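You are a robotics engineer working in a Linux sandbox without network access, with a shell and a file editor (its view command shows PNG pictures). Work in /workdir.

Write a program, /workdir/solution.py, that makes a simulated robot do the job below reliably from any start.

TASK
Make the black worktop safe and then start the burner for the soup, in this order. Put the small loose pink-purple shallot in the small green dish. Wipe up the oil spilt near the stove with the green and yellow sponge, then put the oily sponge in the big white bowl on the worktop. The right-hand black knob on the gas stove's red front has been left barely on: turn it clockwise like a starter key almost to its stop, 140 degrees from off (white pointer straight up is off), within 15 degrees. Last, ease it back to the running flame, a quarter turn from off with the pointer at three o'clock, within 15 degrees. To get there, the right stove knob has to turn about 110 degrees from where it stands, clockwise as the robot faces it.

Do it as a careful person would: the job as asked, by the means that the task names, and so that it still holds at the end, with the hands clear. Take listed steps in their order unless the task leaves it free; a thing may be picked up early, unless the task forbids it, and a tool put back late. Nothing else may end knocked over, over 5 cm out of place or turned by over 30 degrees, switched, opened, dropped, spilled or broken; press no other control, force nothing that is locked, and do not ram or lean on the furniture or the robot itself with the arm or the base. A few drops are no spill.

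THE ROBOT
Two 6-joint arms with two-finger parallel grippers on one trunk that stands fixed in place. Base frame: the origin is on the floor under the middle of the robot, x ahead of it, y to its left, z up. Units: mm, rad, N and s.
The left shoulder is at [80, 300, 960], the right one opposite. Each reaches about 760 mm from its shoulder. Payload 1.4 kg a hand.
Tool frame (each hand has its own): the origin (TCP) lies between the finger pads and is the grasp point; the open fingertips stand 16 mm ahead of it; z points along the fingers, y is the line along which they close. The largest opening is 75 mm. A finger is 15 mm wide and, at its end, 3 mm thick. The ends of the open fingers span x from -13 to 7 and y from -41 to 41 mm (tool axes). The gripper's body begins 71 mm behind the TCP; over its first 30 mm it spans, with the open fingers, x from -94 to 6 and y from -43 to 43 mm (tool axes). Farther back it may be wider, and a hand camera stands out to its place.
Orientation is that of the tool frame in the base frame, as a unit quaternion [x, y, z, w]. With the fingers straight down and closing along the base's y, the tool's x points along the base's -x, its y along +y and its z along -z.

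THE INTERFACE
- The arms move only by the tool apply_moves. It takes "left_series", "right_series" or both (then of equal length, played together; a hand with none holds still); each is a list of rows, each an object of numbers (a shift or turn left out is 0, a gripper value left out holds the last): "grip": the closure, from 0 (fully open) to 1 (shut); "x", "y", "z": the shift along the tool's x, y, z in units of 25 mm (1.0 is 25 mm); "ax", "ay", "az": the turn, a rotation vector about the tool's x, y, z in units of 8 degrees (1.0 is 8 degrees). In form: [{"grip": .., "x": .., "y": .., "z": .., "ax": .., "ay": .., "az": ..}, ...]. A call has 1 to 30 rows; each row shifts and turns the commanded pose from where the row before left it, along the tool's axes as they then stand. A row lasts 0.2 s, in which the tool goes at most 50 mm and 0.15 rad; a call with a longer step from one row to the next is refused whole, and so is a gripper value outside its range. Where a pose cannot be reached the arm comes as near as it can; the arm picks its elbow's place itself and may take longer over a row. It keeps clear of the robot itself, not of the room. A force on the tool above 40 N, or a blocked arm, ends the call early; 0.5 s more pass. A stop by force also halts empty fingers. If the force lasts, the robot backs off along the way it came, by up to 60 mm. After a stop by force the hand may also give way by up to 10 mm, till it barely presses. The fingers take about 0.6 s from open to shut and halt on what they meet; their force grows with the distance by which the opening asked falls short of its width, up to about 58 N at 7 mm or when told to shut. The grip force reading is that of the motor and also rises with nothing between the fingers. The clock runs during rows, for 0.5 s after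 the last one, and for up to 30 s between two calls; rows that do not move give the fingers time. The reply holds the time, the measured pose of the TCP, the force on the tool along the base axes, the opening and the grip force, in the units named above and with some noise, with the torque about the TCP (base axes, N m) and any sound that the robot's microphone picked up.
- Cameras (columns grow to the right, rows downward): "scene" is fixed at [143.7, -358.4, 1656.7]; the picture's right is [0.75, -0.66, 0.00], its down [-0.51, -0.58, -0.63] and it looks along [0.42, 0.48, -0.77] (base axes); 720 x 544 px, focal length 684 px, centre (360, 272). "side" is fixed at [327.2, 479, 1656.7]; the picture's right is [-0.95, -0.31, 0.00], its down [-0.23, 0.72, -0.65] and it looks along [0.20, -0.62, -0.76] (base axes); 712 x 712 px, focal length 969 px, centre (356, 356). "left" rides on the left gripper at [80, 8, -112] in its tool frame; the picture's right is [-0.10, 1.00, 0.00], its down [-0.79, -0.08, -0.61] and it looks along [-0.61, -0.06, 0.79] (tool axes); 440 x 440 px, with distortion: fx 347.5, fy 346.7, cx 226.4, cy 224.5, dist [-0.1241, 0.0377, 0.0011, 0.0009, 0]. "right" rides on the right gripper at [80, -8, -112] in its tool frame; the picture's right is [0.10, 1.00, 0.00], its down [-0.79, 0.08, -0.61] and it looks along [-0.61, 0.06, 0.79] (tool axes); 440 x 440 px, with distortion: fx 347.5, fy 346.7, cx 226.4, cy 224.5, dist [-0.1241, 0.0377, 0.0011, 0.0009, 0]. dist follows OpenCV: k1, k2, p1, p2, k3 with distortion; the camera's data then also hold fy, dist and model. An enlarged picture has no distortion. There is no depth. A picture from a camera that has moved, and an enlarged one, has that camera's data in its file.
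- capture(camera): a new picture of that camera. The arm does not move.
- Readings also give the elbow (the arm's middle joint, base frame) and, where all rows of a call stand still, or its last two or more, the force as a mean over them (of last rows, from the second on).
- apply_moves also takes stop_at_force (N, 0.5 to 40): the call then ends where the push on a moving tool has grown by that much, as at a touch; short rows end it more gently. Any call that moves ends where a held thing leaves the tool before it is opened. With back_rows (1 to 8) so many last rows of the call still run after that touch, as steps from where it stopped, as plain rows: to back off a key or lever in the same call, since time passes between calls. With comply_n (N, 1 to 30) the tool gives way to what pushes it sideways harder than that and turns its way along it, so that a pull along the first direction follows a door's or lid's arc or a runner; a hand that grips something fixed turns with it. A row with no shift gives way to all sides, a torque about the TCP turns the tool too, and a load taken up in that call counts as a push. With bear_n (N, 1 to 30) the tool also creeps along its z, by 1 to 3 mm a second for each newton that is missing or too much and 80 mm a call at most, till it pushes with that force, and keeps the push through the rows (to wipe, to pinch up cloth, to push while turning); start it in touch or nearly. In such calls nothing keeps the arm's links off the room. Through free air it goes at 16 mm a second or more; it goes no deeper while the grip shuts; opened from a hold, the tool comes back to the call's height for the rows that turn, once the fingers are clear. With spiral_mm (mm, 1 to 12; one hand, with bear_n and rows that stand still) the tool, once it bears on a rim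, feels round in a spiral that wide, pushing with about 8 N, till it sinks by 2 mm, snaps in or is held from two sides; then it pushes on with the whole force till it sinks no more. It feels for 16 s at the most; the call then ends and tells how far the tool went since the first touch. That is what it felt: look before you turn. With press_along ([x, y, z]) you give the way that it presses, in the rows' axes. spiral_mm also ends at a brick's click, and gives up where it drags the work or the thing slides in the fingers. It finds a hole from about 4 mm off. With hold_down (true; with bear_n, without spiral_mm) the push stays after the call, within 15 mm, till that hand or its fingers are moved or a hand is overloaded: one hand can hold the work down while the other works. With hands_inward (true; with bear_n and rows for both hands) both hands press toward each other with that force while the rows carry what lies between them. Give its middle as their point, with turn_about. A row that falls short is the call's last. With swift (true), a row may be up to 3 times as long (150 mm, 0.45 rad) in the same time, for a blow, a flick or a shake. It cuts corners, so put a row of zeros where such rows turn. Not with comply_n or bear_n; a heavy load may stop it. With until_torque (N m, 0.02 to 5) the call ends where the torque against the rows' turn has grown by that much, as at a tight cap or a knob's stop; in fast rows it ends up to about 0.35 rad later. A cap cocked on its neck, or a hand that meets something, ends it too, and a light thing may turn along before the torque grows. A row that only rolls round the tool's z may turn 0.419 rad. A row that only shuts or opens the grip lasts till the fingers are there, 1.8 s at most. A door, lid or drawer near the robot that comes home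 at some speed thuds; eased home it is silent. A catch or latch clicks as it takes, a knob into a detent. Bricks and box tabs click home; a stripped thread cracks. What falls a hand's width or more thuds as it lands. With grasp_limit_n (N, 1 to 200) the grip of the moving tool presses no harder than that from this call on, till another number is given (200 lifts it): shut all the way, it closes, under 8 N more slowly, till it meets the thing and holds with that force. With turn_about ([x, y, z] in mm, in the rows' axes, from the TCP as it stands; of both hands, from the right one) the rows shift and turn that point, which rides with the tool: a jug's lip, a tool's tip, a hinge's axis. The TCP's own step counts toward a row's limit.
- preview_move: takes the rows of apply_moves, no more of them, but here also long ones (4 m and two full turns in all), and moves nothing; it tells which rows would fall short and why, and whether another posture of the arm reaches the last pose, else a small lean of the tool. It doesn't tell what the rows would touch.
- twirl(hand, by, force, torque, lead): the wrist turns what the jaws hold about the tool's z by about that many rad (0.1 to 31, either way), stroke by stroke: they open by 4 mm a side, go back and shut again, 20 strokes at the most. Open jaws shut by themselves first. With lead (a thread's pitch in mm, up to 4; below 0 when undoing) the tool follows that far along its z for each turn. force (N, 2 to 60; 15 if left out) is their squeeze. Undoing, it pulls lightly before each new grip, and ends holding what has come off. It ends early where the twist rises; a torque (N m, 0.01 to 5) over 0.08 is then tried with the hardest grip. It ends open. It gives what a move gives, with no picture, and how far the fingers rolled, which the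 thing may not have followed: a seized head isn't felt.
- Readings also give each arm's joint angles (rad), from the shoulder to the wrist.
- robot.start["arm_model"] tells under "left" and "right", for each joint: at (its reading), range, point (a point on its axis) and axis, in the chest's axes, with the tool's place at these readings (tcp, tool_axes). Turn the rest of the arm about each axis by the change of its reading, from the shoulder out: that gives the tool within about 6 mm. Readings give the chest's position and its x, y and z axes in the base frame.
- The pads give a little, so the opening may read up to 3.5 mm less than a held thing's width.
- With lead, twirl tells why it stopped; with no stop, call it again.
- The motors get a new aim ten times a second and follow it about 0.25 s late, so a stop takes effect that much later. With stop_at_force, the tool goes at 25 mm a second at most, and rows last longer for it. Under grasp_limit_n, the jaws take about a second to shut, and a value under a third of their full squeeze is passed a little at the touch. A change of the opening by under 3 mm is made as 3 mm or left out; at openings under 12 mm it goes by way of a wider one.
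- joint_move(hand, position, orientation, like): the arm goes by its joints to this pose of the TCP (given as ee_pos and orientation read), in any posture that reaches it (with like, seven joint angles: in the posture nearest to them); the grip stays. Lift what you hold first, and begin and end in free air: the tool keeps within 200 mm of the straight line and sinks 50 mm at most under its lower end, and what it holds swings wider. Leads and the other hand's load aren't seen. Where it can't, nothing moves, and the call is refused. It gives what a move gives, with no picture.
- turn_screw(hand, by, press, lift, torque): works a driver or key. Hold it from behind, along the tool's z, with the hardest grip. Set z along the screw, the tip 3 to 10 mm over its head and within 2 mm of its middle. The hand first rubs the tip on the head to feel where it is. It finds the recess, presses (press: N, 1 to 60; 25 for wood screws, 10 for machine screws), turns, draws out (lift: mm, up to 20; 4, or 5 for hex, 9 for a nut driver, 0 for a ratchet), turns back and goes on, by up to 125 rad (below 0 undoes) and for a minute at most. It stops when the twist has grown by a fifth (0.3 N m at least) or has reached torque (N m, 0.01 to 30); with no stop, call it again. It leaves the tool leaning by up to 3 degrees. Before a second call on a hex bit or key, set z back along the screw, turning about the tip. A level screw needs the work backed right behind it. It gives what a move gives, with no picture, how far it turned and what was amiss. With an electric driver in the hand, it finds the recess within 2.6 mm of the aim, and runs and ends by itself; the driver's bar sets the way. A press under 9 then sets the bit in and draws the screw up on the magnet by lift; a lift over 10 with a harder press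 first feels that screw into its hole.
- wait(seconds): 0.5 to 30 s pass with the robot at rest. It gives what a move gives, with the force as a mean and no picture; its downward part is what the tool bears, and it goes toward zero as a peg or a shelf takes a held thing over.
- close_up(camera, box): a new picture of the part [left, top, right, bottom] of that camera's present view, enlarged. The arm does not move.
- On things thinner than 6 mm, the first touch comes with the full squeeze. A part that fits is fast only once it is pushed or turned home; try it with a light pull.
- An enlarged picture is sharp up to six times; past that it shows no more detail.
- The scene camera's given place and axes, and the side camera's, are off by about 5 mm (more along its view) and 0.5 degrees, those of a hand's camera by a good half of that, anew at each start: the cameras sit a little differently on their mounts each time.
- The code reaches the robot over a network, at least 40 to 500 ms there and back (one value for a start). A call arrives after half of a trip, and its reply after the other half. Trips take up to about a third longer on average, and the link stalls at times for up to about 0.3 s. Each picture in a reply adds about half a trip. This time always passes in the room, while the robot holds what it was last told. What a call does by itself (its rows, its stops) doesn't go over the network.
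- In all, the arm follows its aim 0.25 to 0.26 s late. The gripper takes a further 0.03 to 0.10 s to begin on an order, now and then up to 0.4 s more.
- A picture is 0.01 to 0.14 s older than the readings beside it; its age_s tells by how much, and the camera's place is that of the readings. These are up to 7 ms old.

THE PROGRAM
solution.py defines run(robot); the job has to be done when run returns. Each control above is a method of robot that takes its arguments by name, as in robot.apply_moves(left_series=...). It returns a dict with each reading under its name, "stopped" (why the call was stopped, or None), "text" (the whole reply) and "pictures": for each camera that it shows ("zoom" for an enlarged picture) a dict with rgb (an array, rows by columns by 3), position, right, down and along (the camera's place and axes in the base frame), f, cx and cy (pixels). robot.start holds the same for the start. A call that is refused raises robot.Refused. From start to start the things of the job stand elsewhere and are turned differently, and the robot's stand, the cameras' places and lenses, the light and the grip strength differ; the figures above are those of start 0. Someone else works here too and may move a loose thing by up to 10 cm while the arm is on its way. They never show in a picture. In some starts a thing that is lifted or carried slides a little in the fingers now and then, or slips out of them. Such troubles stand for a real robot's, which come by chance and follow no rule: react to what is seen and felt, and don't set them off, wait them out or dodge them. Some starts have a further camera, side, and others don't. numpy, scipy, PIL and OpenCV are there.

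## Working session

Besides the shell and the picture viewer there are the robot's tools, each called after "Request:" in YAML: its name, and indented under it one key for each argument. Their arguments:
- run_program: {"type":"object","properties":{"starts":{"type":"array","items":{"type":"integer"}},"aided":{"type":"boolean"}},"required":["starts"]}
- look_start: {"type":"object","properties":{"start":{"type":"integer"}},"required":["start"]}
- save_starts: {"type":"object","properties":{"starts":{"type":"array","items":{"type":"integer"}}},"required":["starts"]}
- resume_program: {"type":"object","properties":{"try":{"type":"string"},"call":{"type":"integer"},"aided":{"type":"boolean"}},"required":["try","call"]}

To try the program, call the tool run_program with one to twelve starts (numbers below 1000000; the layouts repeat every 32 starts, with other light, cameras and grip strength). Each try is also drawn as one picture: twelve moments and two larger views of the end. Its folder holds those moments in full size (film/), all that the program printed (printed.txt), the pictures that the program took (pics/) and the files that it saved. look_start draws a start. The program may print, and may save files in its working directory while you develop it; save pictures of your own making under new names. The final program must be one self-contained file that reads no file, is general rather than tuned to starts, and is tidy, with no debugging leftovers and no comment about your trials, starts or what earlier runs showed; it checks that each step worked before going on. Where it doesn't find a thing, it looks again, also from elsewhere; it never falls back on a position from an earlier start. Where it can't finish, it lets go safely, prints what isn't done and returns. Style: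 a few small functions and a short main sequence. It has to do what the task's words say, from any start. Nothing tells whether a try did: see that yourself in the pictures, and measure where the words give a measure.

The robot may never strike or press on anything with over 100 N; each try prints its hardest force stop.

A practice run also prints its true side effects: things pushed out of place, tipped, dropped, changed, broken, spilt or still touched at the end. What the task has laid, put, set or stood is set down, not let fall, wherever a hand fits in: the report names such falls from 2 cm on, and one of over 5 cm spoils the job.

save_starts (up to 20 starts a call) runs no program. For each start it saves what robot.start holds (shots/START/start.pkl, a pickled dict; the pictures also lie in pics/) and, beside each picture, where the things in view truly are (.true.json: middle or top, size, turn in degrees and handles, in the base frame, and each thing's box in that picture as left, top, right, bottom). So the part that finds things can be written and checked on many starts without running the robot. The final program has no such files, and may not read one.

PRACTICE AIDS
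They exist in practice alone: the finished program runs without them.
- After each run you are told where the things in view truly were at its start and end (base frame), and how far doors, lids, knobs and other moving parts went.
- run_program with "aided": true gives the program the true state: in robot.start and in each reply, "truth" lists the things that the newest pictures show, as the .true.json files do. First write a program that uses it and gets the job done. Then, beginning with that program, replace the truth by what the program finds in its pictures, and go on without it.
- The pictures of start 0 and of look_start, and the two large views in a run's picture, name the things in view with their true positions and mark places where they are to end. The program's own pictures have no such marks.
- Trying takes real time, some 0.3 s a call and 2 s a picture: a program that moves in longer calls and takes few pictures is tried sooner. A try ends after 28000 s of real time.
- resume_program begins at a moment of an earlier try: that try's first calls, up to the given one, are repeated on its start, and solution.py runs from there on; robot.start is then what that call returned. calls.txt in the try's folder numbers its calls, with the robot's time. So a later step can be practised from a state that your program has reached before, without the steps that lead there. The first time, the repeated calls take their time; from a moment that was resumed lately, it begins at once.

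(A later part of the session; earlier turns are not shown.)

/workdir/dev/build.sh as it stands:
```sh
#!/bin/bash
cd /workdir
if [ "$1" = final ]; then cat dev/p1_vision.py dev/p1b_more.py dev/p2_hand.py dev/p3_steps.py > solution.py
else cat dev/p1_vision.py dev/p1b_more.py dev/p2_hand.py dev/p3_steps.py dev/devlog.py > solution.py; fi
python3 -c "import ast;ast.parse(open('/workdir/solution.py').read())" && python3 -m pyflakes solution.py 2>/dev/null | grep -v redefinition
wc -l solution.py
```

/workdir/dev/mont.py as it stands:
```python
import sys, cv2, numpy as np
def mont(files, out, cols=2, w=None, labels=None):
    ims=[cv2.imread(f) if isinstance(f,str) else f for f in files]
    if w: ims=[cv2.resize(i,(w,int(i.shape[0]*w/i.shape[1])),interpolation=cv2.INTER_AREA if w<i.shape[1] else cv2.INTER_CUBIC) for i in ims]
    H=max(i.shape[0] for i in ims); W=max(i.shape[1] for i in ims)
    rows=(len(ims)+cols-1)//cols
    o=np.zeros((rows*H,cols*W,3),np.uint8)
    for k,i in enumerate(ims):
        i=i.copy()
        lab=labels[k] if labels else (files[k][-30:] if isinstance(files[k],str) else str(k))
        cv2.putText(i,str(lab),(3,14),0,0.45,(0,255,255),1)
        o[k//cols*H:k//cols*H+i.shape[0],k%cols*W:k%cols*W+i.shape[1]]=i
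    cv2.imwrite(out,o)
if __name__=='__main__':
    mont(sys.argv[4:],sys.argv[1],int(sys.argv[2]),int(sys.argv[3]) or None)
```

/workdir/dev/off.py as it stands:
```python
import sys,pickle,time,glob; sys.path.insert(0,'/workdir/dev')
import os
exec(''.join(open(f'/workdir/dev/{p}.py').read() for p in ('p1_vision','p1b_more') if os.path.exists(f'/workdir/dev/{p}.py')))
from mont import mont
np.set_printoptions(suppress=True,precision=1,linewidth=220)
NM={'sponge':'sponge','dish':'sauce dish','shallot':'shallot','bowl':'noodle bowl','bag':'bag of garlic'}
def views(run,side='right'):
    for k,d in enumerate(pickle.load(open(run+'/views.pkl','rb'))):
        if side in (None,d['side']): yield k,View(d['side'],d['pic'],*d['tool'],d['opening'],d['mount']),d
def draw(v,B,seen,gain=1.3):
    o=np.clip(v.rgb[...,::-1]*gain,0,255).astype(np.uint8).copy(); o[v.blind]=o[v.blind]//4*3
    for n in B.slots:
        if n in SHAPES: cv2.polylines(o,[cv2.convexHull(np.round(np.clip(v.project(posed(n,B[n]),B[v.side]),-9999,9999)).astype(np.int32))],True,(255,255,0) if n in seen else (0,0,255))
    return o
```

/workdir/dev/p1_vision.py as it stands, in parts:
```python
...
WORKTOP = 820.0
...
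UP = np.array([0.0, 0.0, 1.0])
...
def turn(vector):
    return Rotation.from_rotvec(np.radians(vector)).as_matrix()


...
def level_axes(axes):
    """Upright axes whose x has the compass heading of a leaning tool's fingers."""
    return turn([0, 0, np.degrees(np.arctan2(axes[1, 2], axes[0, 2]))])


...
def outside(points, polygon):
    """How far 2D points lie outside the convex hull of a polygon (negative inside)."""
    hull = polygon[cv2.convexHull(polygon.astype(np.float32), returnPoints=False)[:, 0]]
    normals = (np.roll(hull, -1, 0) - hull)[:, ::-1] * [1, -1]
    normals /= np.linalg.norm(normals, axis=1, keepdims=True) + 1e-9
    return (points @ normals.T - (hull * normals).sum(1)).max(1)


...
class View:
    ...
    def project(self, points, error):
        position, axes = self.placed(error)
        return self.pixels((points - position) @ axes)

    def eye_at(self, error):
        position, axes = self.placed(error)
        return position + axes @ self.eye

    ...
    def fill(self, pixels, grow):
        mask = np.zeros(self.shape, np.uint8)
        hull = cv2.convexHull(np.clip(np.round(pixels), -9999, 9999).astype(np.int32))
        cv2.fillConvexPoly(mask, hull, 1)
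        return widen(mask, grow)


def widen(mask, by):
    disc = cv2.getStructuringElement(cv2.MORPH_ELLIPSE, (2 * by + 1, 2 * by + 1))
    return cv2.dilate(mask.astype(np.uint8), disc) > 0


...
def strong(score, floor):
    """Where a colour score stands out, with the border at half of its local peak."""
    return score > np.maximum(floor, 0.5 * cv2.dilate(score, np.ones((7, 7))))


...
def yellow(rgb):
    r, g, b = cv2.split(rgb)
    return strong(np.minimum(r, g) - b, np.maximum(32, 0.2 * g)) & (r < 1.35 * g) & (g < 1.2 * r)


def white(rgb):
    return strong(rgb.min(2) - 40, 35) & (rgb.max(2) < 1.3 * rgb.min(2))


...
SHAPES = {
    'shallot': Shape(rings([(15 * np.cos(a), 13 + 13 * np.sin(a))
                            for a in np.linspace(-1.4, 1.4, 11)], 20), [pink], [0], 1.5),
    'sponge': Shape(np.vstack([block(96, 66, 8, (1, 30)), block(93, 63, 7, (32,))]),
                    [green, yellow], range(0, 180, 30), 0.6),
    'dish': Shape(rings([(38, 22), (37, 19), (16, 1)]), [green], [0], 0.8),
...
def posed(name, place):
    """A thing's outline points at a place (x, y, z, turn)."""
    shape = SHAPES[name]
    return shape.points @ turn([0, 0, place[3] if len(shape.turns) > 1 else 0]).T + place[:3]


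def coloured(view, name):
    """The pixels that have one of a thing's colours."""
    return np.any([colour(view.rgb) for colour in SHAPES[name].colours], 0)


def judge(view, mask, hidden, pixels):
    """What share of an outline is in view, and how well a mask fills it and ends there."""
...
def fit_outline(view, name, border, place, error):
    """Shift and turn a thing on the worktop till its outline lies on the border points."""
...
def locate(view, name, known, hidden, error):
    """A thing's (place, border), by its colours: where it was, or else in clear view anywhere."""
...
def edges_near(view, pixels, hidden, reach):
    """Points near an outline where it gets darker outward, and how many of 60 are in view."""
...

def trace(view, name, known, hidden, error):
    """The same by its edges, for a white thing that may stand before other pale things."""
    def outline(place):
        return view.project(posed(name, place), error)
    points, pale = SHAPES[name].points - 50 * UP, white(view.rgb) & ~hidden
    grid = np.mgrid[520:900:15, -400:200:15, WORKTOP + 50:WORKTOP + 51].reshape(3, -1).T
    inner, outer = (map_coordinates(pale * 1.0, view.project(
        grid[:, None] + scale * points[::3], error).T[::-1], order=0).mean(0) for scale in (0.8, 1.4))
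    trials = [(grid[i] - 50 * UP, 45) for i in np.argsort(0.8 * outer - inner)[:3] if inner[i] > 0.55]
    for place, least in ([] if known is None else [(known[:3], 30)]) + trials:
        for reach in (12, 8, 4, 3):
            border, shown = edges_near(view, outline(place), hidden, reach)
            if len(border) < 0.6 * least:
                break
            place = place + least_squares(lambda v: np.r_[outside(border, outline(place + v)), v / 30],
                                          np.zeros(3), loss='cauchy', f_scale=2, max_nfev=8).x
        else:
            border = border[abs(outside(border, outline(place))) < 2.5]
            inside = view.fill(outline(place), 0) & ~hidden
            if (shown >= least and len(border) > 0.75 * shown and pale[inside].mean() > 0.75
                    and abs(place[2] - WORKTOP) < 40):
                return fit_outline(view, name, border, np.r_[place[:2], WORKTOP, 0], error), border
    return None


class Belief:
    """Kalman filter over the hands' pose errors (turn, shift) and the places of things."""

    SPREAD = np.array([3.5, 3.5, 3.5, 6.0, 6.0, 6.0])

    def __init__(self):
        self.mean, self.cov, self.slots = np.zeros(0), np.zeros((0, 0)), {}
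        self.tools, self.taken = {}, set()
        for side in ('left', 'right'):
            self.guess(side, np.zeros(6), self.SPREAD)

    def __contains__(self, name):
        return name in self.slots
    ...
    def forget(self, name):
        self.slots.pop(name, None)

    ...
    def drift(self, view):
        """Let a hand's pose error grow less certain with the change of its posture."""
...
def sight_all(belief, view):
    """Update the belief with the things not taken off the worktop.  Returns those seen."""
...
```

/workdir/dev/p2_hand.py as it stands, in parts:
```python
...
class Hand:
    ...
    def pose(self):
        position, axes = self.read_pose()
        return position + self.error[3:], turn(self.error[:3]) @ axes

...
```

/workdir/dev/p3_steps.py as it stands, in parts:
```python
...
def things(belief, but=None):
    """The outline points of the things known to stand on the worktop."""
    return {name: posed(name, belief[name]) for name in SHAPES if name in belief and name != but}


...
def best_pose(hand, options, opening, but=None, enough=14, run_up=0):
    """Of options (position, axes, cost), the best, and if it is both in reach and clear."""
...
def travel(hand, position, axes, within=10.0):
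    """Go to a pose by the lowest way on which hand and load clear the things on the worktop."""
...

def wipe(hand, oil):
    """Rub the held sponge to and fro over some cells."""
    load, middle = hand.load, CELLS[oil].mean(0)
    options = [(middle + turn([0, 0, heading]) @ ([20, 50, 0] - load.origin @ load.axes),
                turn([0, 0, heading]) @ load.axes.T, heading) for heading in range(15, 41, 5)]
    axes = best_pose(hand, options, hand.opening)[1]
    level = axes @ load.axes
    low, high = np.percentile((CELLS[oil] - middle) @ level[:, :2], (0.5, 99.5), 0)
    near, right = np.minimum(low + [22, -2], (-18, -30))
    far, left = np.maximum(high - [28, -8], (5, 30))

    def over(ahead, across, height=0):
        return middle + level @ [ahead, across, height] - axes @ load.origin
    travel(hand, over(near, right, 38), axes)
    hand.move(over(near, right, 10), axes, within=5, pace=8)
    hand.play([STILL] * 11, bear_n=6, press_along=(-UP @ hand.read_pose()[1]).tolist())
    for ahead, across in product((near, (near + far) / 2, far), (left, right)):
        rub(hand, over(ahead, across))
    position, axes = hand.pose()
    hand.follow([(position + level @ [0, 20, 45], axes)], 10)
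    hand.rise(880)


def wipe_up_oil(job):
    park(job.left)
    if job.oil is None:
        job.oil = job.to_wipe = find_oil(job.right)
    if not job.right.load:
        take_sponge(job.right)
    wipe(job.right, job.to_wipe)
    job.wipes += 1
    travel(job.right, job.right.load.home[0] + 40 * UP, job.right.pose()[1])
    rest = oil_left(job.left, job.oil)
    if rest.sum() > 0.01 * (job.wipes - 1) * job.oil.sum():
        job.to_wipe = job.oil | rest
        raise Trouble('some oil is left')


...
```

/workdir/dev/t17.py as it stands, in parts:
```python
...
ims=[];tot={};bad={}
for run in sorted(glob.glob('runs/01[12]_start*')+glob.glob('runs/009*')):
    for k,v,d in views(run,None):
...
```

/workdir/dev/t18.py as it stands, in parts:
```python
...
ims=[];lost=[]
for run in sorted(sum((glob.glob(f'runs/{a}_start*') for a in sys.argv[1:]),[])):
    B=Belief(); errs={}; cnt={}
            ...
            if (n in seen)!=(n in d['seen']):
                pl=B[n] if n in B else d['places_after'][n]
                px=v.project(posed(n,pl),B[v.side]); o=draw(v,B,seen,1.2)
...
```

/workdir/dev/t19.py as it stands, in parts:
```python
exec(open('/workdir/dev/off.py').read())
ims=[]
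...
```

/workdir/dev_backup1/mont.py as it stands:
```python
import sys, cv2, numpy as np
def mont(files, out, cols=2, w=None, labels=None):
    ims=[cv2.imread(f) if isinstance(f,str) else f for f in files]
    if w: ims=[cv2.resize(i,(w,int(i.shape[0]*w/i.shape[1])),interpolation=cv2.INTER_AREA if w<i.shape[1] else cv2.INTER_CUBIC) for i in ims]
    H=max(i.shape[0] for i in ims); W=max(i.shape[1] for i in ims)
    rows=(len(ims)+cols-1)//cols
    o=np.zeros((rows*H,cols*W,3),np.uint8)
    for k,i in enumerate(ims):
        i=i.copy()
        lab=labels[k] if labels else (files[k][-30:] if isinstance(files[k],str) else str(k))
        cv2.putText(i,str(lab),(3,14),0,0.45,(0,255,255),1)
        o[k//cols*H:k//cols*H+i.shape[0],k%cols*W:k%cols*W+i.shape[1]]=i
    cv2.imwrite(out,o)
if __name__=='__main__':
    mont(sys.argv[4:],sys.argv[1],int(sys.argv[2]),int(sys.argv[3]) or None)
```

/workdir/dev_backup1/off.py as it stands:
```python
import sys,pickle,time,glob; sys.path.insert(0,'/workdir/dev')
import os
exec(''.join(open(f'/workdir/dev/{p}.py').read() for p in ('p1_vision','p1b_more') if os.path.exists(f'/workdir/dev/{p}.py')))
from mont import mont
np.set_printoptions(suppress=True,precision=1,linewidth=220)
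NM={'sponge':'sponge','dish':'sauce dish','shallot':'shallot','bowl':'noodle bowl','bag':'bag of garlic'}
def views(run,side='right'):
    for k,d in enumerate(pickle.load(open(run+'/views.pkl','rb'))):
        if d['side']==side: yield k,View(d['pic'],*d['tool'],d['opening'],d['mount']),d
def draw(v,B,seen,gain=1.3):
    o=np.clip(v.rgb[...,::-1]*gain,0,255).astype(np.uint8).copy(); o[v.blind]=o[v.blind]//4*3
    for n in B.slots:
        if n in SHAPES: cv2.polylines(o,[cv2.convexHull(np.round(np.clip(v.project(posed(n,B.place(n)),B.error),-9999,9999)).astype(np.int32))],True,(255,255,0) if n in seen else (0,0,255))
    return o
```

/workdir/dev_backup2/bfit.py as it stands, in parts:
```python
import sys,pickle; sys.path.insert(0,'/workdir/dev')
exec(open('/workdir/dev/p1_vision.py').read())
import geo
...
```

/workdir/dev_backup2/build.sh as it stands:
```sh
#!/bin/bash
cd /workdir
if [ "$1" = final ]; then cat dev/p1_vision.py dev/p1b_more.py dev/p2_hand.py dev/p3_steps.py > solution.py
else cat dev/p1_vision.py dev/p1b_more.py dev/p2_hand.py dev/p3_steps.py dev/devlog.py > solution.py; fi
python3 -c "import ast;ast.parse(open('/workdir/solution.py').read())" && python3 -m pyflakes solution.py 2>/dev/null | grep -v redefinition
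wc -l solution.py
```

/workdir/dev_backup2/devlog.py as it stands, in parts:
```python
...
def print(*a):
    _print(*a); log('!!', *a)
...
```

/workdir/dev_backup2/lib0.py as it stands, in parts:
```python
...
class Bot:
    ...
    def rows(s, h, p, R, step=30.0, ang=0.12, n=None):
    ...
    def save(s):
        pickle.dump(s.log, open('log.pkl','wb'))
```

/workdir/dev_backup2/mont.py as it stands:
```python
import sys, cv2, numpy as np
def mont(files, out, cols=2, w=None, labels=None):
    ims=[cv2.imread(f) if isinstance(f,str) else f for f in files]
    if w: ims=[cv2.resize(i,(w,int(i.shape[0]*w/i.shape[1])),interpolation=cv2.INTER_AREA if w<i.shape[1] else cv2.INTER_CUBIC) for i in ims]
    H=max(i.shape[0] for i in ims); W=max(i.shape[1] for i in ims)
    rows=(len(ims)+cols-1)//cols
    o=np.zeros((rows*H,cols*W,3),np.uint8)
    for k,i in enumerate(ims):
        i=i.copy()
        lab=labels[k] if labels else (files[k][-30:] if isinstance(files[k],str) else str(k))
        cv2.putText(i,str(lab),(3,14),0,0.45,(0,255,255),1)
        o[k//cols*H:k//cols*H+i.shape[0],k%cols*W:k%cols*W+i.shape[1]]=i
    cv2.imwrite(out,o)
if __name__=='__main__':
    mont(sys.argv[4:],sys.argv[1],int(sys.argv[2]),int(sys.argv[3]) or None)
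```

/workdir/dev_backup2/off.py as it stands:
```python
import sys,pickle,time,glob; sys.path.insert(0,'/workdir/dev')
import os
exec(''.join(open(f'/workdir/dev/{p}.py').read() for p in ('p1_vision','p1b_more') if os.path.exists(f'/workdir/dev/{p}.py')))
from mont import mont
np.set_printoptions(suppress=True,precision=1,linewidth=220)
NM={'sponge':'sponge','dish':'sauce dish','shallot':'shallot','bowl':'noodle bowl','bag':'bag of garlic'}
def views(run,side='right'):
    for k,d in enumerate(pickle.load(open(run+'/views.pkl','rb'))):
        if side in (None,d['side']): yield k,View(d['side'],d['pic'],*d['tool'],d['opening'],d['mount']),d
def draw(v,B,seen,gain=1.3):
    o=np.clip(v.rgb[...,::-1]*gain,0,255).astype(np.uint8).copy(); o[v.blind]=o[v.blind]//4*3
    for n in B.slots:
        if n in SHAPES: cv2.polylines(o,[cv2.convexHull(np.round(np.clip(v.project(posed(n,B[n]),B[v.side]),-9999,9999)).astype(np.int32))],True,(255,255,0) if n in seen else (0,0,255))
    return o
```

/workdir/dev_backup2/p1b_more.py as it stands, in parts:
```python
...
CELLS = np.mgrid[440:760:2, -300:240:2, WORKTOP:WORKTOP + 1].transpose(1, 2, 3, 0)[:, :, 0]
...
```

View /workdir/dev/m1.png

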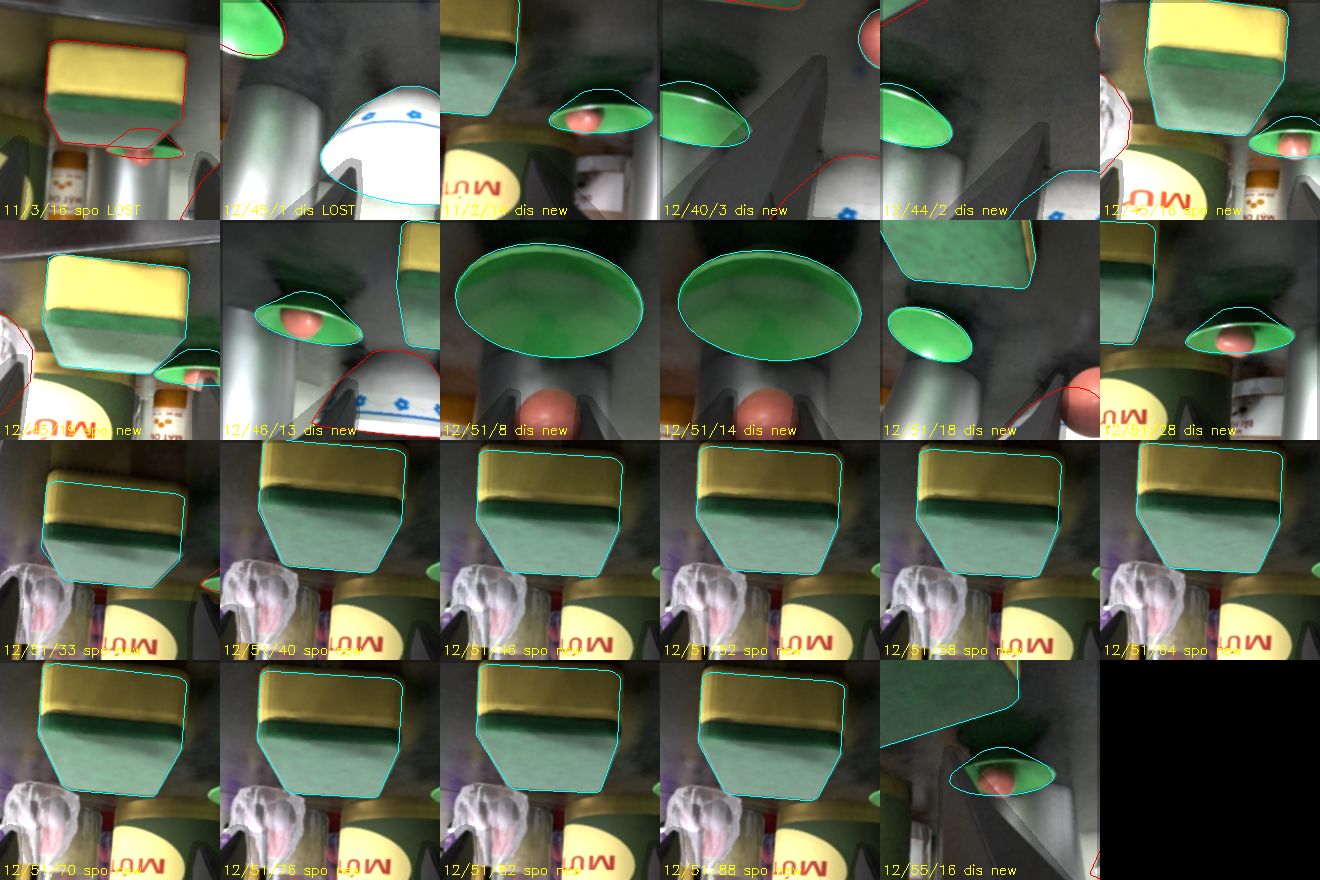

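```bash
cd /workdir; python3 - <<'EOF'
p='dev/p1_vision.py'; s=open(p).read()
s=s.replace("""    return strong(np.minimum(r, g) - b, np.maximum(32, 0.2 * g)) & (r < 1.35 * g) & (g < 1.2 * r)
""","""    floor = np.interp(g, (50, 80, 160, 255), (21, 32, 32, 51))
    return strong(np.minimum(r, g) - b, floor) & (r < 1.35 * g) & (g < 1.2 * r)
""")
open(p,'w').write(s)
EOF
rm -f dev/m1.png; time python3 dev/t18.py 011 012
```

```text
runs/011_start0 shallot n=4 last 4 max 5 | sponge n=4 last 3 max 5 | dish n=7 last 3 max 4 |
runs/011_start2 shallot n=6 last 5 max 6 | sponge n=5 last 3 max 4 | dish n=5 last 2 max 4 |
runs/011_start3 shallot n=5 last 2 max 10 | dish n=9 last 3 max 15 |
   restart runs/011_start30 15 sponge
runs/011_start30 shallot n=4 last 6 max 8 | sponge n=7 last 5 max 7 | dish n=12 last 4 max 10 |
runs/012_start33 shallot n=4 last 3 max 6 | sponge n=4 last 3 max 4 | dish n=7 last 4 max 5 |
runs/012_start40 shallot n=4 last 3 max 13 | sponge n=4 last 5 max 5 | dish n=8 last 5 max 13 |
runs/012_start41 shallot n=5 last 3 max 5 | sponge n=4 last 3 max 4 | dish n=10 last 2 max 4 |
   restart runs/012_start44 15 sponge
runs/012_start44 shallot n=4 last 1 max 8 | sponge n=6 last 4 max 7 |
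   restart runs/012_start45 15 sponge
runs/012_start45 shallot n=4 last 1 max 6 | dish n=12 last 3 max 4 | sponge n=6 last 3 max 4 |
runs/012_start46 shallot n=4 last 5 max 5 | sponge n=4 last 3 max 4 | dish n=9 last 3 max 4 |
runs/012_start51 shallot n=5 last 12 max 32 | sponge n=66 last 9 max 9 | dish n=20 last 8 max 9 |
   restart runs/012_start55 17 sponge
runs/012_start55 shallot n=4 last 3 max 6 | sponge n=7 last 4 max 5 | dish n=15 last 3 max 5 |
58 21
real	0m58.256s
user	0m57.733s
sys	0m1.228s
```

```bash
cd /workdir; python3 - <<'EOF'
p='dev/p1_vision.py'; s=open(p).read()
s=s.replace("""    floor = np.interp(g, (50, 80, 160, 255), (21, 32, 32, 51))
    return strong(np.minimum(r, g) - b, floor) & (r < 1.35 * g) & (g < 1.2 * r)
""","""    score = (np.minimum(r, g) - b) * (r < 1.35 * g) * (g < 1.2 * r)
    above_reflection = np.clip(0.4 * cv2.dilate(score, np.ones((81, 81))), 24, 45)
    return strong(score, np.maximum(above_reflection, 0.2 * g))
""")
open(p,'w').write(s)
EOF
rm -f dev/m1.png; time python3 dev/t18.py 011 012; ls dev/*.py; ls shots | wc -l
```

```text
runs/011_start0 shallot n=4 last 5 max 5 | sponge n=4 last 4 max 5 | dish n=7 last 3 max 5 |
runs/011_start2 shallot n=6 last 7 max 15 | sponge n=5 last 3 max 9 | dish n=5 last 2 max 4 |
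runs/011_start3 shallot n=5 last 3 max 8 | sponge n=7 last 3 max 9 | dish n=7 last 4 max 12 |
   restart runs/011_start30 15 sponge
runs/011_start30 shallot n=4 last 6 max 8 | sponge n=7 last 6 max 7 | dish n=12 last 4 max 11 |
runs/012_start33 shallot n=4 last 4 max 5 | sponge n=4 last 4 max 4 | dish n=7 last 4 max 5 |
runs/012_start40 shallot n=4 last 3 max 13 | sponge n=4 last 5 max 5 | dish n=8 last 5 max 12 |
runs/012_start41 shallot n=5 last 3 max 5 | sponge n=4 last 3 max 4 | dish n=10 last 3 max 5 |
   restart runs/012_start44 15 sponge
runs/012_start44 shallot n=4 last 1 max 2 | sponge n=7 last 4 max 5 | dish n=10 last 3 max 6 |
   restart runs/012_start45 15 sponge
runs/012_start45 shallot n=4 last 3 max 5 | sponge n=9 last 4 max 9 | dish n=15 last 4 max 10 |
runs/012_start46 shallot n=4 last 6 max 6 | sponge n=4 last 4 max 5 | dish n=9 last 3 max 4 |
runs/012_start51 shallot n=5 last 12 max 32 | sponge n=66 last 8 max 8 | dish n=20 last 7 max 10 |
   restart runs/012_start55 17 sponge
runs/012_start55 shallot n=4 last 3 max 6 | sponge n=7 last 5 max 5 | dish n=14 last 5 max 5 |
59 1
dev/bfit.py
dev/calib.py
dev/devlog.py
dev/e1.py
dev/e2.py
dev/fing.py
dev/geo.py
dev/kfit.py
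dev/lib0.py
dev/mock.py
dev/mont.py
dev/off.py
dev/oilm.py
dev/p1_vision.py
dev/p1b_more.py
dev/p2_hand.py
dev/p3_steps.py
dev/summ.py
dev/summ2.py
dev/t1.py
dev/t10.py
dev/t11.py
dev/t12.py
dev/t13.py
dev/t14.py
dev/t15.py
dev/t16.py
dev/t17.py
dev/t18.py
dev/t19.py
dev/t2.py
dev/t3.py
dev/t4.py
dev/t5.py
dev/t6.py
dev/t7.py
dev/t8.py
dev/t9.py
dev/tv.py
dev/x1.py
dev/x2.py
40
real	0m54.386s
user	0m54.659s
sys	0m1.072s
```

```bash
cd /workdir; cat > dev/t20.py <<'EOF'
"""general search for the sponge with two yellows, on run views and start pictures"""
exec(open('/workdir/dev/off.py').read())
def old(rgb):
    r,g,b=cv2.split(rgb)
    return strong(np.minimum(r, g) - b, np.maximum(32, 0.2 * g)) & (r < 1.35 * g) & (g < 1.2 * r)
Y={'old':old,'new':yellow}; res={k:[] for k in Y}; ims=[]
for run in sorted(glob.glob('runs/01[12]_start*')+glob.glob('runs/00[6789]*')):
    try: vs=list(views(run,'right'))
    except Exception as e: continue
    for k,v,d in vs[:22]:
        if 'after' not in d or 'sponge' not in d.get('places_after',{}) or 'sponge' in d.get('taken',()): continue
        e=d['after']; known=d['places_after']['sponge']
        if len(known)<4 or v.eye_at(e)[2]<950: continue
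        if judge(v,v.blind,v.blind,v.project(posed('sponge',known),e))[0]<0.9: continue
        out={}
        for n,f in Y.items():
            SHAPES['sponge'].colours[1]=f
            r=locate(v,'sponge',None,v.blind,e); out[n]=np.linalg.norm(r[0][:2]-known[:2]) if r else np.nan; res[n].append(out[n])
        if not out['new']<4:
            o=np.clip(v.rgb[...,::-1],0,255).astype(np.uint8).copy()
            for f,c in ((green,(255,0,255)),(yellow,(255,0,0))):
                cv2.drawContours(o,cv2.findContours(f(v.rgb).astype(np.uint8),cv2.RETR_LIST,cv2.CHAIN_APPROX_NONE)[0],-1,c,1)
            c=np.clip(v.project(posed('sponge',known),e).mean(0).astype(int),110,330); o=o[c[1]-110:c[1]+110,c[0]-110:c[0]+110].copy()
            cv2.putText(o,f"{run[6:8]}/{run.split('start')[1]}/{k} {out['old']:.0f} {out['new']:.0f}",(2,214),0,.45,(0,255,255)); ims.append(o)
for n in Y: a=np.array(res[n]); print(n,len(a),'missed',np.isnan(a).sum(),'>4:',(a>4).sum(),'median',np.nanmedian(a))
ims=ims[:12]
while len(ims)%6: ims.append(ims[0]*0)
cv2.imwrite('dev/m1.png',np.vstack([np.hstack(ims[i:i+6]) for i in range(0,len(ims),6)]))
EOF
rm -f dev/m1.png; time python3 dev/t20.py
```

```text
old 58 missed 1 >4: 1 median 0.31794985435671014
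new 58 missed 1 >4: 1 median 0.4692244452207932
real	0m24.058s
user	0m23.322s
sys	0m1.906s
```

View /workdir/dev/m1.png

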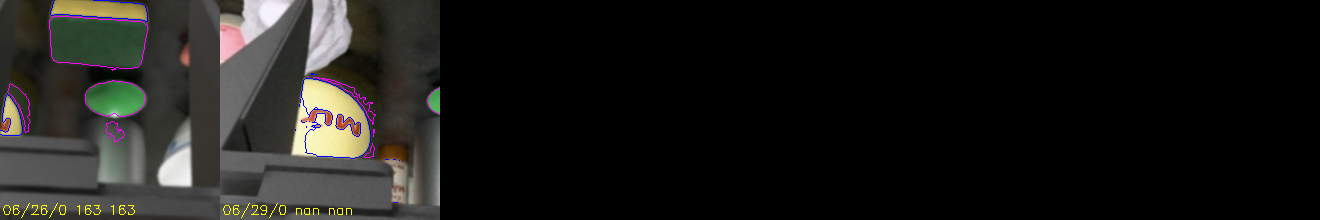

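```bash
cd /workdir; python3 - <<'EOF'
p='dev/p3_steps.py'; s=open(p).read()
old=s[s.index('def wipe(hand, oil):'):s.index('    def over(ahead, across')]
new='''def wipe(hand, oil):
    """Rub the held sponge to and fro over some cells, its far end dipped since the wrist gives."""
    load, middle, options = hand.load, CELLS[oil].mean(0), []
    for heading in range(20, 41, 5):
        level = turn([0, 0, heading])
        axes = level @ turn([0, 6, 0]) @ load.axes.T
        options.append((middle + level @ [20, 50, 0] - axes @ load.origin, axes, heading))
    axes = best_pose(hand, options, hand.opening)[1]
    level = level_axes(axes)
    low, high = np.percentile((CELLS[oil] - middle) @ level[:, :2], (0.5, 99.5), 0)
    near, right = np.minimum(low + [22, 0], (-18, -30))
    far, left = np.maximum(high + [-24, 5], (-5, 30))

'''
s=s.replace(old,new)
s=s.replace("over(near, right, 10), axes, within=5","over(near, right, 13), axes, within=5").replace("over(near, right, 38)","over(near, right, 40)")
s=s.replace("job.to_wipe = job.oil | rest","job.to_wipe = rest")
open(p,'w').write(s)
EOF
dev/build.sh; python3 dev/mock.py 0,2,3 2>&1 | tail -20
```

```text
1233 solution.py
  mock: shallot in dish off [2. 0.]
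  mock: drop shallot fall 12
  mock: sponge in bowl off [0. 1.]
  mock: drop sponge fall 15
0 calls 68 pics 33 t 117 cpu 7 oil 0 knob 137 92
  mock: shallot in dish off [0. 0.]
  mock: drop shallot fall 13
  mock: sponge in bowl off [-5.  3.]
  mock: drop sponge fall 37
2 calls 66 pics 33 t 118 cpu 5 oil 0 knob 138 90
  mock: shallot in dish off [ 1. -0.]
  mock: drop shallot fall 14
  mock: sponge in bowl off [-6. -2.]
  mock: drop sponge fall 38
3 calls 65 pics 33 t 113 cpu 5 oil 0 knob 138 89
```

```bash
cd /workdir; for o in "slip=3" "slip=14" "slip=45" "slip=70" "slip=110" "slip=150" "move=shallot" "move=sponge at=110 dx=40 dy=60" "move=dish at=100 dx=-40 dy=60" "move=bowl at=170 dx=-30 dy=-60" ; do (echo "== $o: $(timeout 400 python3 dev/mock.py 0 $o 2>&1 | grep -v 'mock: drop' | tail -8 | tr '\n' ';')") & done; wait
```

```text
== move=shallot:   mock: moved shallot;  mock: shallot in dish off [2. 0.];  mock: sponge in bowl off [1. 1.];0 calls 68 pics 34 t 117 cpu 36 oil 0 knob 139 92;
== move=sponge at=110 dx=40 dy=60:   mock: moved sponge;  mock: shallot in dish off [2. 0.];  mock: sponge in bowl off [2. 2.];0 calls 68 pics 33 t 115 cpu 36 oil 0 knob 138 91;
== move=bowl at=170 dx=-30 dy=-60:   mock: shallot in dish off [2. 0.];  mock: moved bowl;  mock: sponge in bowl off [30. 59.];0 calls 68 pics 33 t 117 cpu 37 oil 0 knob 138 91;
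== slip=110:   mock: shallot in dish off [2. 0.];Trying again, as the sponge has slipped out of the fingers.;Trying again, as some oil is left.;Trying again, as some oil is left.;Trying again, as some oil is left.;Trying again, as some oil is left.;Stopped, as some oil is left.  Not done: wipe up oil, put sponge in bowl, start burner.;0 calls 136 pics 35 t 229 cpu 37 oil 0 knob 0 30;
== slip=45:   mock: shallot in dish off [2. 0.];Trying again, as the sponge has slipped out of the fingers.;  mock: sponge in bowl off [1. 1.];0 calls 79 pics 38 t 130 cpu 38 oil 0 knob 137 92;
== slip=70:   mock: shallot in dish off [2. 0.];Trying again, as the sponge has slipped out of the fingers.;  mock: sponge in bowl off [1. 1.];0 calls 82 pics 41 t 137 cpu 39 oil 0 knob 137 89;
== move=dish at=100 dx=-40 dy=60:   mock: moved dish;  mock: shallot in dish off [1. 0.];  mock: sponge in bowl off [1. 0.];0 calls 70 pics 35 t 120 cpu 40 oil 0 knob 139 92;
== slip=14: Trying again, as the shallot has slipped out of the fingers.;  mock: shallot in dish off [-0.  0.];  mock: sponge in bowl off [1. 1.];0 calls 81 pics 39 t 133 cpu 41 oil 0 knob 139 92;
== slip=150:   mock: shallot in dish off [2. 0.];Trying again, as the sponge has slipped out of the fingers.;  mock: sponge in bowl off [1. 0.];0 calls 82 pics 40 t 137 cpu 41 oil 0 knob 137 92;
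== slip=3: Trying again, as the right arm was stopped: the held thing left the tool.;  mock: shallot in dish off [2. 0.];  mock: sponge in bowl off [1. 1.];0 calls 78 pics 39 t 131 cpu 41 oil 0 knob 137 92;
```

```bash
cd /workdir; for r in runs/011_* runs/012_*; do echo "$r: $(sed -n '/> close_in bowl/,/> let_go/p' $r/log.txt | grep '  view' | sed -E 's/.*(bow[^ ]* ?[-0-9 ]*\]).*/\1/; s/^ +view.*/none/' | tr '\n' ' ')"; done
```

```text
runs/011_start0: bow*[721 -47] bow*[721 -47] bow*[721 -48] 
runs/011_start2: bow*[ 771 -103] bow*[ 771 -103] bow*[ 771 -103] 
runs/011_start3: bow*[772 -51] bow*[772 -51] bow[772 -51] 
runs/011_start30: bow*[723 -98] bow[723 -98] bow[723 -98] 
runs/012_start33: bow*[735 -19] bow[735 -19] bow[735 -19] 
runs/012_start40: 
runs/012_start41: bow[718 -76] none none bow*[ 810 -104] bow*[735 -86] bow*[727 -84] bow*[725 -84] bow[725 -84] 
runs/012_start44: bow*[758 -18] bow*[758 -18] bow[758 -18] 
runs/012_start45: bow*[ 725 -100] bow[ 725 -100] bow[ 725 -100] 
runs/012_start46: bow*[ 722 -101] bow[ 722 -101] bow*[ 722 -101] 
runs/012_start51: 
runs/012_start55: bow*[722 -51] bow*[722 -52] bow*[722 -51] 
```

```bash
cd /workdir; fs=""; for r in runs/011_start30 runs/012_start33 runs/012_start45 runs/012_start46; do for n in $(sed -n '/> close_in bowl/,/> let_go/p' $r/log.txt | grep '  view' | awk '{print $2}' | head -2); do fs="$fs $r/v$(printf %03d $n).jpg"; done; done; r=runs/012_start41; for n in $(sed -n '/> close_in bowl/,/> let_go/p' $r/log.txt | grep '  view' | awk '{print $2}' | head -4); do fs="$fs $r/v$(printf %03d $n).jpg"; done; rm -f dev/m1.png; python3 dev/mont.py dev/m1.png 4 330 $fs; sed -n '/> put_sponge_in_bowl/,/> let_go/p' runs/012_start41/log.txt | grep -v '^  #\|TRUTH' | cut -c1-220
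```

```text
> put_sponge_in_bowl
> find bowl
> look_at [718.4 -75.6 867.4] 463.1875 0
    view 19 l [-2.8  2.3  1.9 -3.9  1.9  1.2] dis[ 682 -251]d[ 3 -1] bow*[718 -76]d[ 3 -1]
> close_in bowl
    best [711.4 -78.7 882.3] head 19 tilt 59 reach 17 gap 3 False
    view 20 l [-2.8  2.3  1.9 -3.8  1.9  1.2] dis[ 682 -251]d[ 3 -1] bow[718 -76]d[ 3 -1]
> find bowl [718.8 -76.2 820. ]
> look_at [718.8 -76.2 867.4] 463.1875 0
    view 21 l [-2.8  2.3  1.9 -3.7  1.9  1.2] dis[ 682 -251]d[ 3 -1]
> look_at [690.  -70.  867.4] 463.1875 0
    view 22 l [-2.8  2.3  1.9 -3.6  1.8  1.1] dis[ 682 -251]d[ 3 -1]
> look_at [ 740.  -200.   867.4] 463.1875 0
    view 23 l [-2.8 -0.3  1.4 -4.5  2.4  4.7] dis[ 683 -251]d[ 3 -2] bow*[ 810 -104]d[ 94 -30]
    best [ 772.9 -114.6  899.6] head 15 tilt 68 reach -5 gap 1 False
    view 24 l [-2.7 -0.4  1.2 -4.   2.2 -4.7] dis[ 682 -251]d[ 3 -2] bow*[735 -86]d[ 19 -12]
    best [707.9 -95.6 888.4] head 18 tilt 59 reach 25 gap 1 False
    view 25 l [ -3.1  -0.1   1.2  -3.4   2.2 -10.3] dis[ 682 -251]d[ 3 -2] bow*[727 -84]d[12 -9]
    view 26 l [ -3.5   0.1   1.2  -3.    2.3 -11.1] dis[ 682 -251]d[ 3 -2] bow*[725 -84]d[10 -9]
    view 27 l [ -3.5   0.1   1.2  -2.9   2.3 -11. ] dis[ 682 -251]d[ 3 -2] bow[725 -84]d[10 -9]
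> let_go 68 950
```

View /workdir/dev/m1.png

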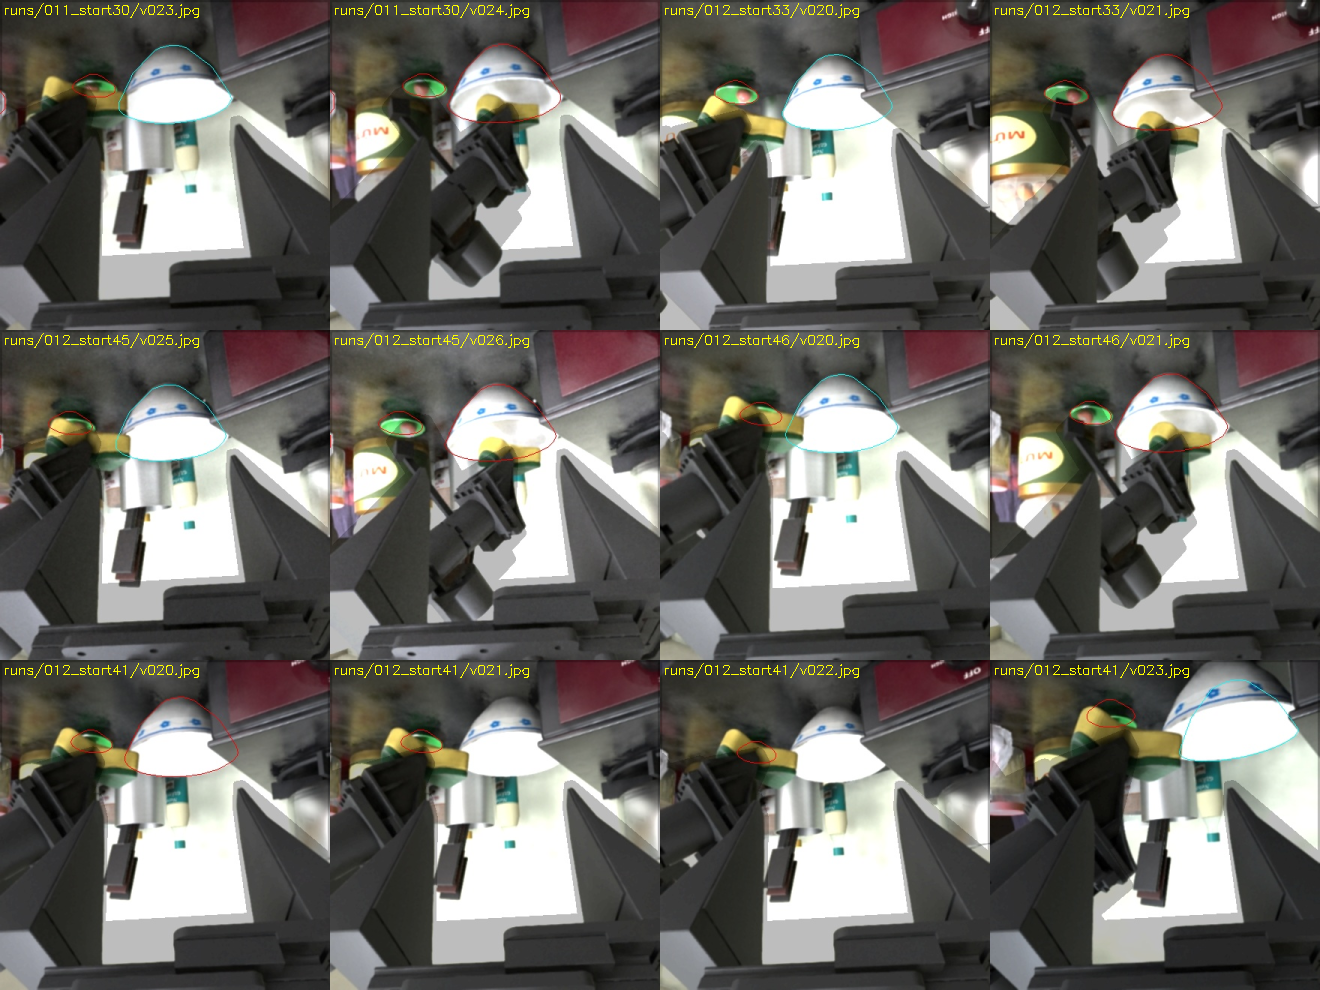

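```bash
cd /workdir; cat > dev/t21.py <<'EOF'
"""support of bowl fits begun at the true place and at wrong places"""
exec(open('/workdir/dev/off.py').read())
rng=np.random.default_rng(0); rows=[]
def refine(view,place,hidden,error):
    outline=lambda p: view.project(posed('bowl',p),error)
    for reach in (12,8,4,3):
        border,shown=edges_near(view,outline(place),hidden,reach)
        if len(border)<15: return None
        place=place+least_squares(lambda v: np.r_[outside(border,outline(place+v)),v/30],np.zeros(3),loss='cauchy',f_scale=2,max_nfev=8).x
    old=(abs(outside(border,outline(place)))<2.5).sum()/max(shown,1)
    border,shown=edges_near(view,outline(place),hidden,6)
    r=abs(outside(border,outline(place))) if len(border) else np.zeros(0)
    inside=view.fill(outline(place),0)&~hidden
    return place,old,(r<1.5).sum()/max(shown,1),shown,white(view.rgb)[inside].mean()
for run in sorted(glob.glob('runs/01[12]_start*')):
    for k,v,d in list(views(run,None))[:34]:
        if 'taken' not in d or 'bowl' not in d['places_after']: continue
        hidden=np.unpackbits(d['blind']).reshape(440,440)>0
        if 'sponge' in d['taken']: hidden=hidden|widen(coloured(v,'sponge'),3)
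        e=d['after']; known=d['places_after']['bowl'][:3]
        if np.linalg.norm(known[:2]-d['truth']['noodle bowl']['centre'][:2])>16 or v.eye_at(e)[2]<962: continue
        if edges_near(v,v.project(posed('bowl',known),e),hidden,6)[1]<30: continue
        for i in range(5):
            a=rng.uniform(0,6.3); off=np.r_[np.cos(a),np.sin(a),0]*(rng.uniform(25,100) if i else 0)
            r=refine(v,known+off,hidden,e)
            if r is None:
                if i==0: rows.append((0,0,0,0,0,0,0))
                continue
            px=np.linalg.norm(v.project(posed('bowl',r[0]),e)-v.project(posed('bowl',known),e),axis=1).max()
            rows.append((i>0,px,)+r[1:]+(r[0][2]-820,))
R=np.array(rows,float); np.save('/tmp/bowl.npy',R)
np.set_printoptions(precision=2)
good=R[(R[:,0]==0)]; bad=R[(R[:,1]>10)&(R[:,0]==1)&(R[:,4]>=30)&(abs(R[:,6])<40)]
print(len(good),len(bad),'good drift px',np.percentile(good[:,1],[50,90,100]))
for c,n in ((2,'old'),(3,'new'),(5,'pale')): print(n,'good',np.percentile(good[:,c],[0,2,5,10,25,50]),'bad',np.percentile(bad[:,c],[50,75,90,95,99,100]))
b=bad[bad[:,5]>0.7]; print('bad and pale',len(b),np.sort(b[:,3])[-8:],np.sort(b[:,2])[-8:])
EOF
time python3 dev/t21.py; for r in runs/0*; do awk '/> take /{exit} /TRUTH/{print FILENAME, $0}' $r/log.txt 2>/dev/null; done | head -20
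```

```text
152 232 good drift px [1.19 2.43 6.05]
old good [0.67 0.71 0.73 0.74 0.84 0.98] bad [0.37 0.56 0.74 0.81 0.9  0.95]
new good [0.45 0.48 0.54 0.57 0.69 0.9 ] bad [0.21 0.31 0.46 0.53 0.63 0.8 ]
pale good [0.68 0.76 0.78 0.82 0.85 0.88] bad [0.74 0.9  0.93 0.94 0.96 0.96]
bad and pale 130 [0.56 0.57 0.6  0.61 0.62 0.64 0.64 0.8 ] [0.84 0.85 0.86 0.86 0.89 0.9  0.94 0.95]
runs/005_start0/log.txt       TRUTH spatula [765.0, -190.0, 968.0] -> [775.0, -190.0, 975.0]
runs/005_start0/log.txt       TRUTH spatula [775.0, -190.0, 975.0] -> [785.0, -190.0, 982.0]
runs/005_start0/log.txt       TRUTH spatula [785.0, -190.0, 982.0] -> [765.0, -190.0, 968.0]
runs/005_start0/log.txt       TRUTH spatula [765.0, -190.0, 968.0] -> [775.0, -190.0, 975.0]
runs/005_start0/log.txt       TRUTH spatula [775.0, -190.0, 975.0] -> [785.0, -190.0, 982.0]
runs/005_start0/log.txt       TRUTH spatula [785.0, -190.0, 982.0] -> [765.0, -190.0, 968.0]
runs/005_start0/log.txt       TRUTH spatula [765.0, -190.0, 968.0] -> [775.0, -190.0, 975.0]
runs/005_start0/log.txt       TRUTH spatula [775.0, -190.0, 975.0] -> [785.0, -190.0, 982.0]
runs/005_start0/log.txt       TRUTH spatula [785.0, -190.0, 982.0] -> [765.0, -190.0, 968.0]
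runs/005_start0/log.txt       TRUTH spatula [765.0, -190.0, 968.0] -> [775.0, -190.0, 975.0]
runs/005_start0/log.txt       TRUTH spatula [775.0, -190.0, 975.0] -> [785.0, -190.0, 982.0]
runs/005_start0/log.txt       TRUTH spatula [785.0, -190.0, 982.0] -> [765.0, -190.0, 968.0]
runs/005_start0/log.txt       TRUTH spatula [765.0, -190.0, 968.0] -> [775.0, -190.0, 975.0]
runs/005_start0/log.txt       TRUTH spatula [775.0, -190.0, 975.0] -> [785.0, -190.0, 982.0]
runs/005_start0/log.txt       TRUTH spatula [785.0, -190.0, 982.0] -> [765.0, -190.0, 968.0]
runs/005_start0/log.txt       TRUTH spatula [765.0, -190.0, 968.0] -> [775.0, -190.0, 975.0]
runs/005_start0/log.txt       TRUTH spatula [775.0, -190.0, 975.0] -> [785.0, -190.0, 982.0]
runs/005_start0/log.txt       TRUTH spatula [785.0, -190.0, 982.0] -> [765.0, -190.0, 968.0]
runs/005_start0/log.txt       TRUTH spatula [765.0, -190.0, 968.0] -> [775.0, -190.0, 975.0]
runs/005_start0/log.txt       TRUTH spatula [775.0, -190.0, 975.0] -> [785.0, -190.0, 982.0]
real	0m38.579s
user	0m38.829s
sys	0m0.598s
```

```bash
cd /workdir; python3 - <<'EOF'
p='dev/p1_vision.py'; s=open(p).read()
old=s[s.index('def trace(view'):s.index('class Belief:')]
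new='''def trace(view, name, known, hidden, error):
    """The same by its edges, for a white thing that may stand before other pale things."""
    def outline(place):
        return view.project(posed(name, place), error)

    def settled(place, least):
        """A place drawn to the nearest edges, those edges, and their share of the outline."""
        for reach in (12, 8, 4, 3):
            border = edges_near(view, outline(place), hidden, reach)[0]
            if len(border) < 15:
                return place, border, 0
            place = place + least_squares(lambda v: np.r_[outside(border, outline(place + v)), v / 30],
                                          np.zeros(3), loss='cauchy', f_scale=2, max_nfev=8).x
        near, shown = edges_near(view, outline(place), hidden, 6)
        inside = view.fill(outline(place), 0) & ~hidden
        sound = shown >= least and abs(place[2] - WORKTOP) < 40 and pale[inside].mean() > 0.65
        support = sound and (abs(outside(near, outline(place))) < 1.5).sum() / shown
        return place, border[abs(outside(border, outline(place))) < 2.5], support

    def standing(place, border):
        return fit_outline(view, name, border, np.r_[place[:2], WORKTOP, 0], error), border
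    points, pale = SHAPES[name].points - 50 * UP, white(view.rgb) & ~hidden
    if known is not None:
        place, border, support = settled(known[:3], 30)
        if support > min(0.6, 0.4 + 0.008 * np.linalg.norm(place - known[:3])):
            return standing(place, border)
    grid = np.mgrid[520:900:15, -400:200:15, WORKTOP + 50:WORKTOP + 51].reshape(3, -1).T
    inner, outer = (map_coordinates(pale * 1.0, view.project(
        grid[:, None] + scale * points[::3], error).T[::-1], order=0).mean(0) for scale in (0.8, 1.4))
    for i in np.argsort(0.8 * outer - inner)[:3]:
        place, border, support = settled(grid[i] - 50 * UP, 45)
        if support > 0.66:
            return standing(place, border)
    return None


'''
s=s.replace(old,new); open(p,'w').write(s)
p='dev/p3_steps.py'; s=open(p).read()
s=s.replace("travel(job.right, job.right.load.home[0] + 40 * UP, job.right.pose()[1])","travel(job.right, CELLS[job.oil].mean(0) + [-40, -220, 80], job.right.pose()[1], 20)")
open(p,'w').write(s)
EOF
cat > dev/t22.py <<'EOF'
"""replay: bowl sightings"""
exec(open('/workdir/dev/off.py').read())
rng=np.random.default_rng(1); fc=[0,0,0]
for run in sorted(sum((glob.glob(f'runs/{a}_start*') for a in sys.argv[1:]),[])):
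    B=Belief(); out=''; err=[]
    for k,v,d in list(views(run,None))[:36]:
        if 'taken' not in d: continue
        B.taken=set(d['taken']); v.blind=np.unpackbits(d['blind']).reshape(440,440)>0
        for t in B.taken: B.forget(t)
        B.drift(v); seen=sight_all(B,v); a,b='bowl' in seen,'bowl' in d['seen']
        c='.-+*'[2*a+b]; out+=c if v.side=='right' else f'[{c}]'
        if a: err.append(np.linalg.norm(B['bowl'][:2]-d['truth']['noodle bowl']['centre'][:2]))
        if a and v.side=='left' and 'sponge' in B.taken:
            for i in range(3):
                t=rng.uniform(0,6.3); w=B['bowl']+np.r_[np.cos(t),np.sin(t),0,0]*rng.uniform(30,100)
                r=trace(v,'bowl',w,v.blind|widen(coloured(v,'sponge'),3),B['left'])
                fc[0 if r is None else 1 if np.linalg.norm(r[0][:2]-B['bowl'][:2])<12 else 2]+=1
    print(run[5:],out.replace('][',''),'err max %.0f last %.0f'%(max(err),err[-1]))
print('moved: unseen, found, wrong',fc)
EOF
time python3 dev/t22.py 011 012
```

```text
011_start0 .**.....***.*....[-*****]* err max 9 last 3
011_start2 .---.....-.-.-....[------]* err max 8 last 8
011_start3 .*.*......***.*....[*****+]* err max 14 last 3
011_start30 .**.....*.*.**.*....[****++]* err max 12 last 5
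012_start33 .**......**......[****++]* err max 7 last 2
012_start40 .*......***......[************] err max 4 last 4
012_start41 .*.......**.*....[***+++****+]* err max 8 last 8
012_start44 .**.....**+..*......[**+***+]* err max 9 last 9
012_start45 .*+.......*...........[----..]* err max 9 last 4
012_start46 .*......*.*.*....[----.-]* err max 6 last 6
012_start51 .***...*.*.*.*.***.*....*+.*.......* err max 15 last 9
012_start55 .**...*...***.*..*....[******]* err max 5 last 4
moved: unseen, found, wrong [83, 94, 0]
real	1m14.486s
user	1m14.403s
sys	0m1.085s
```

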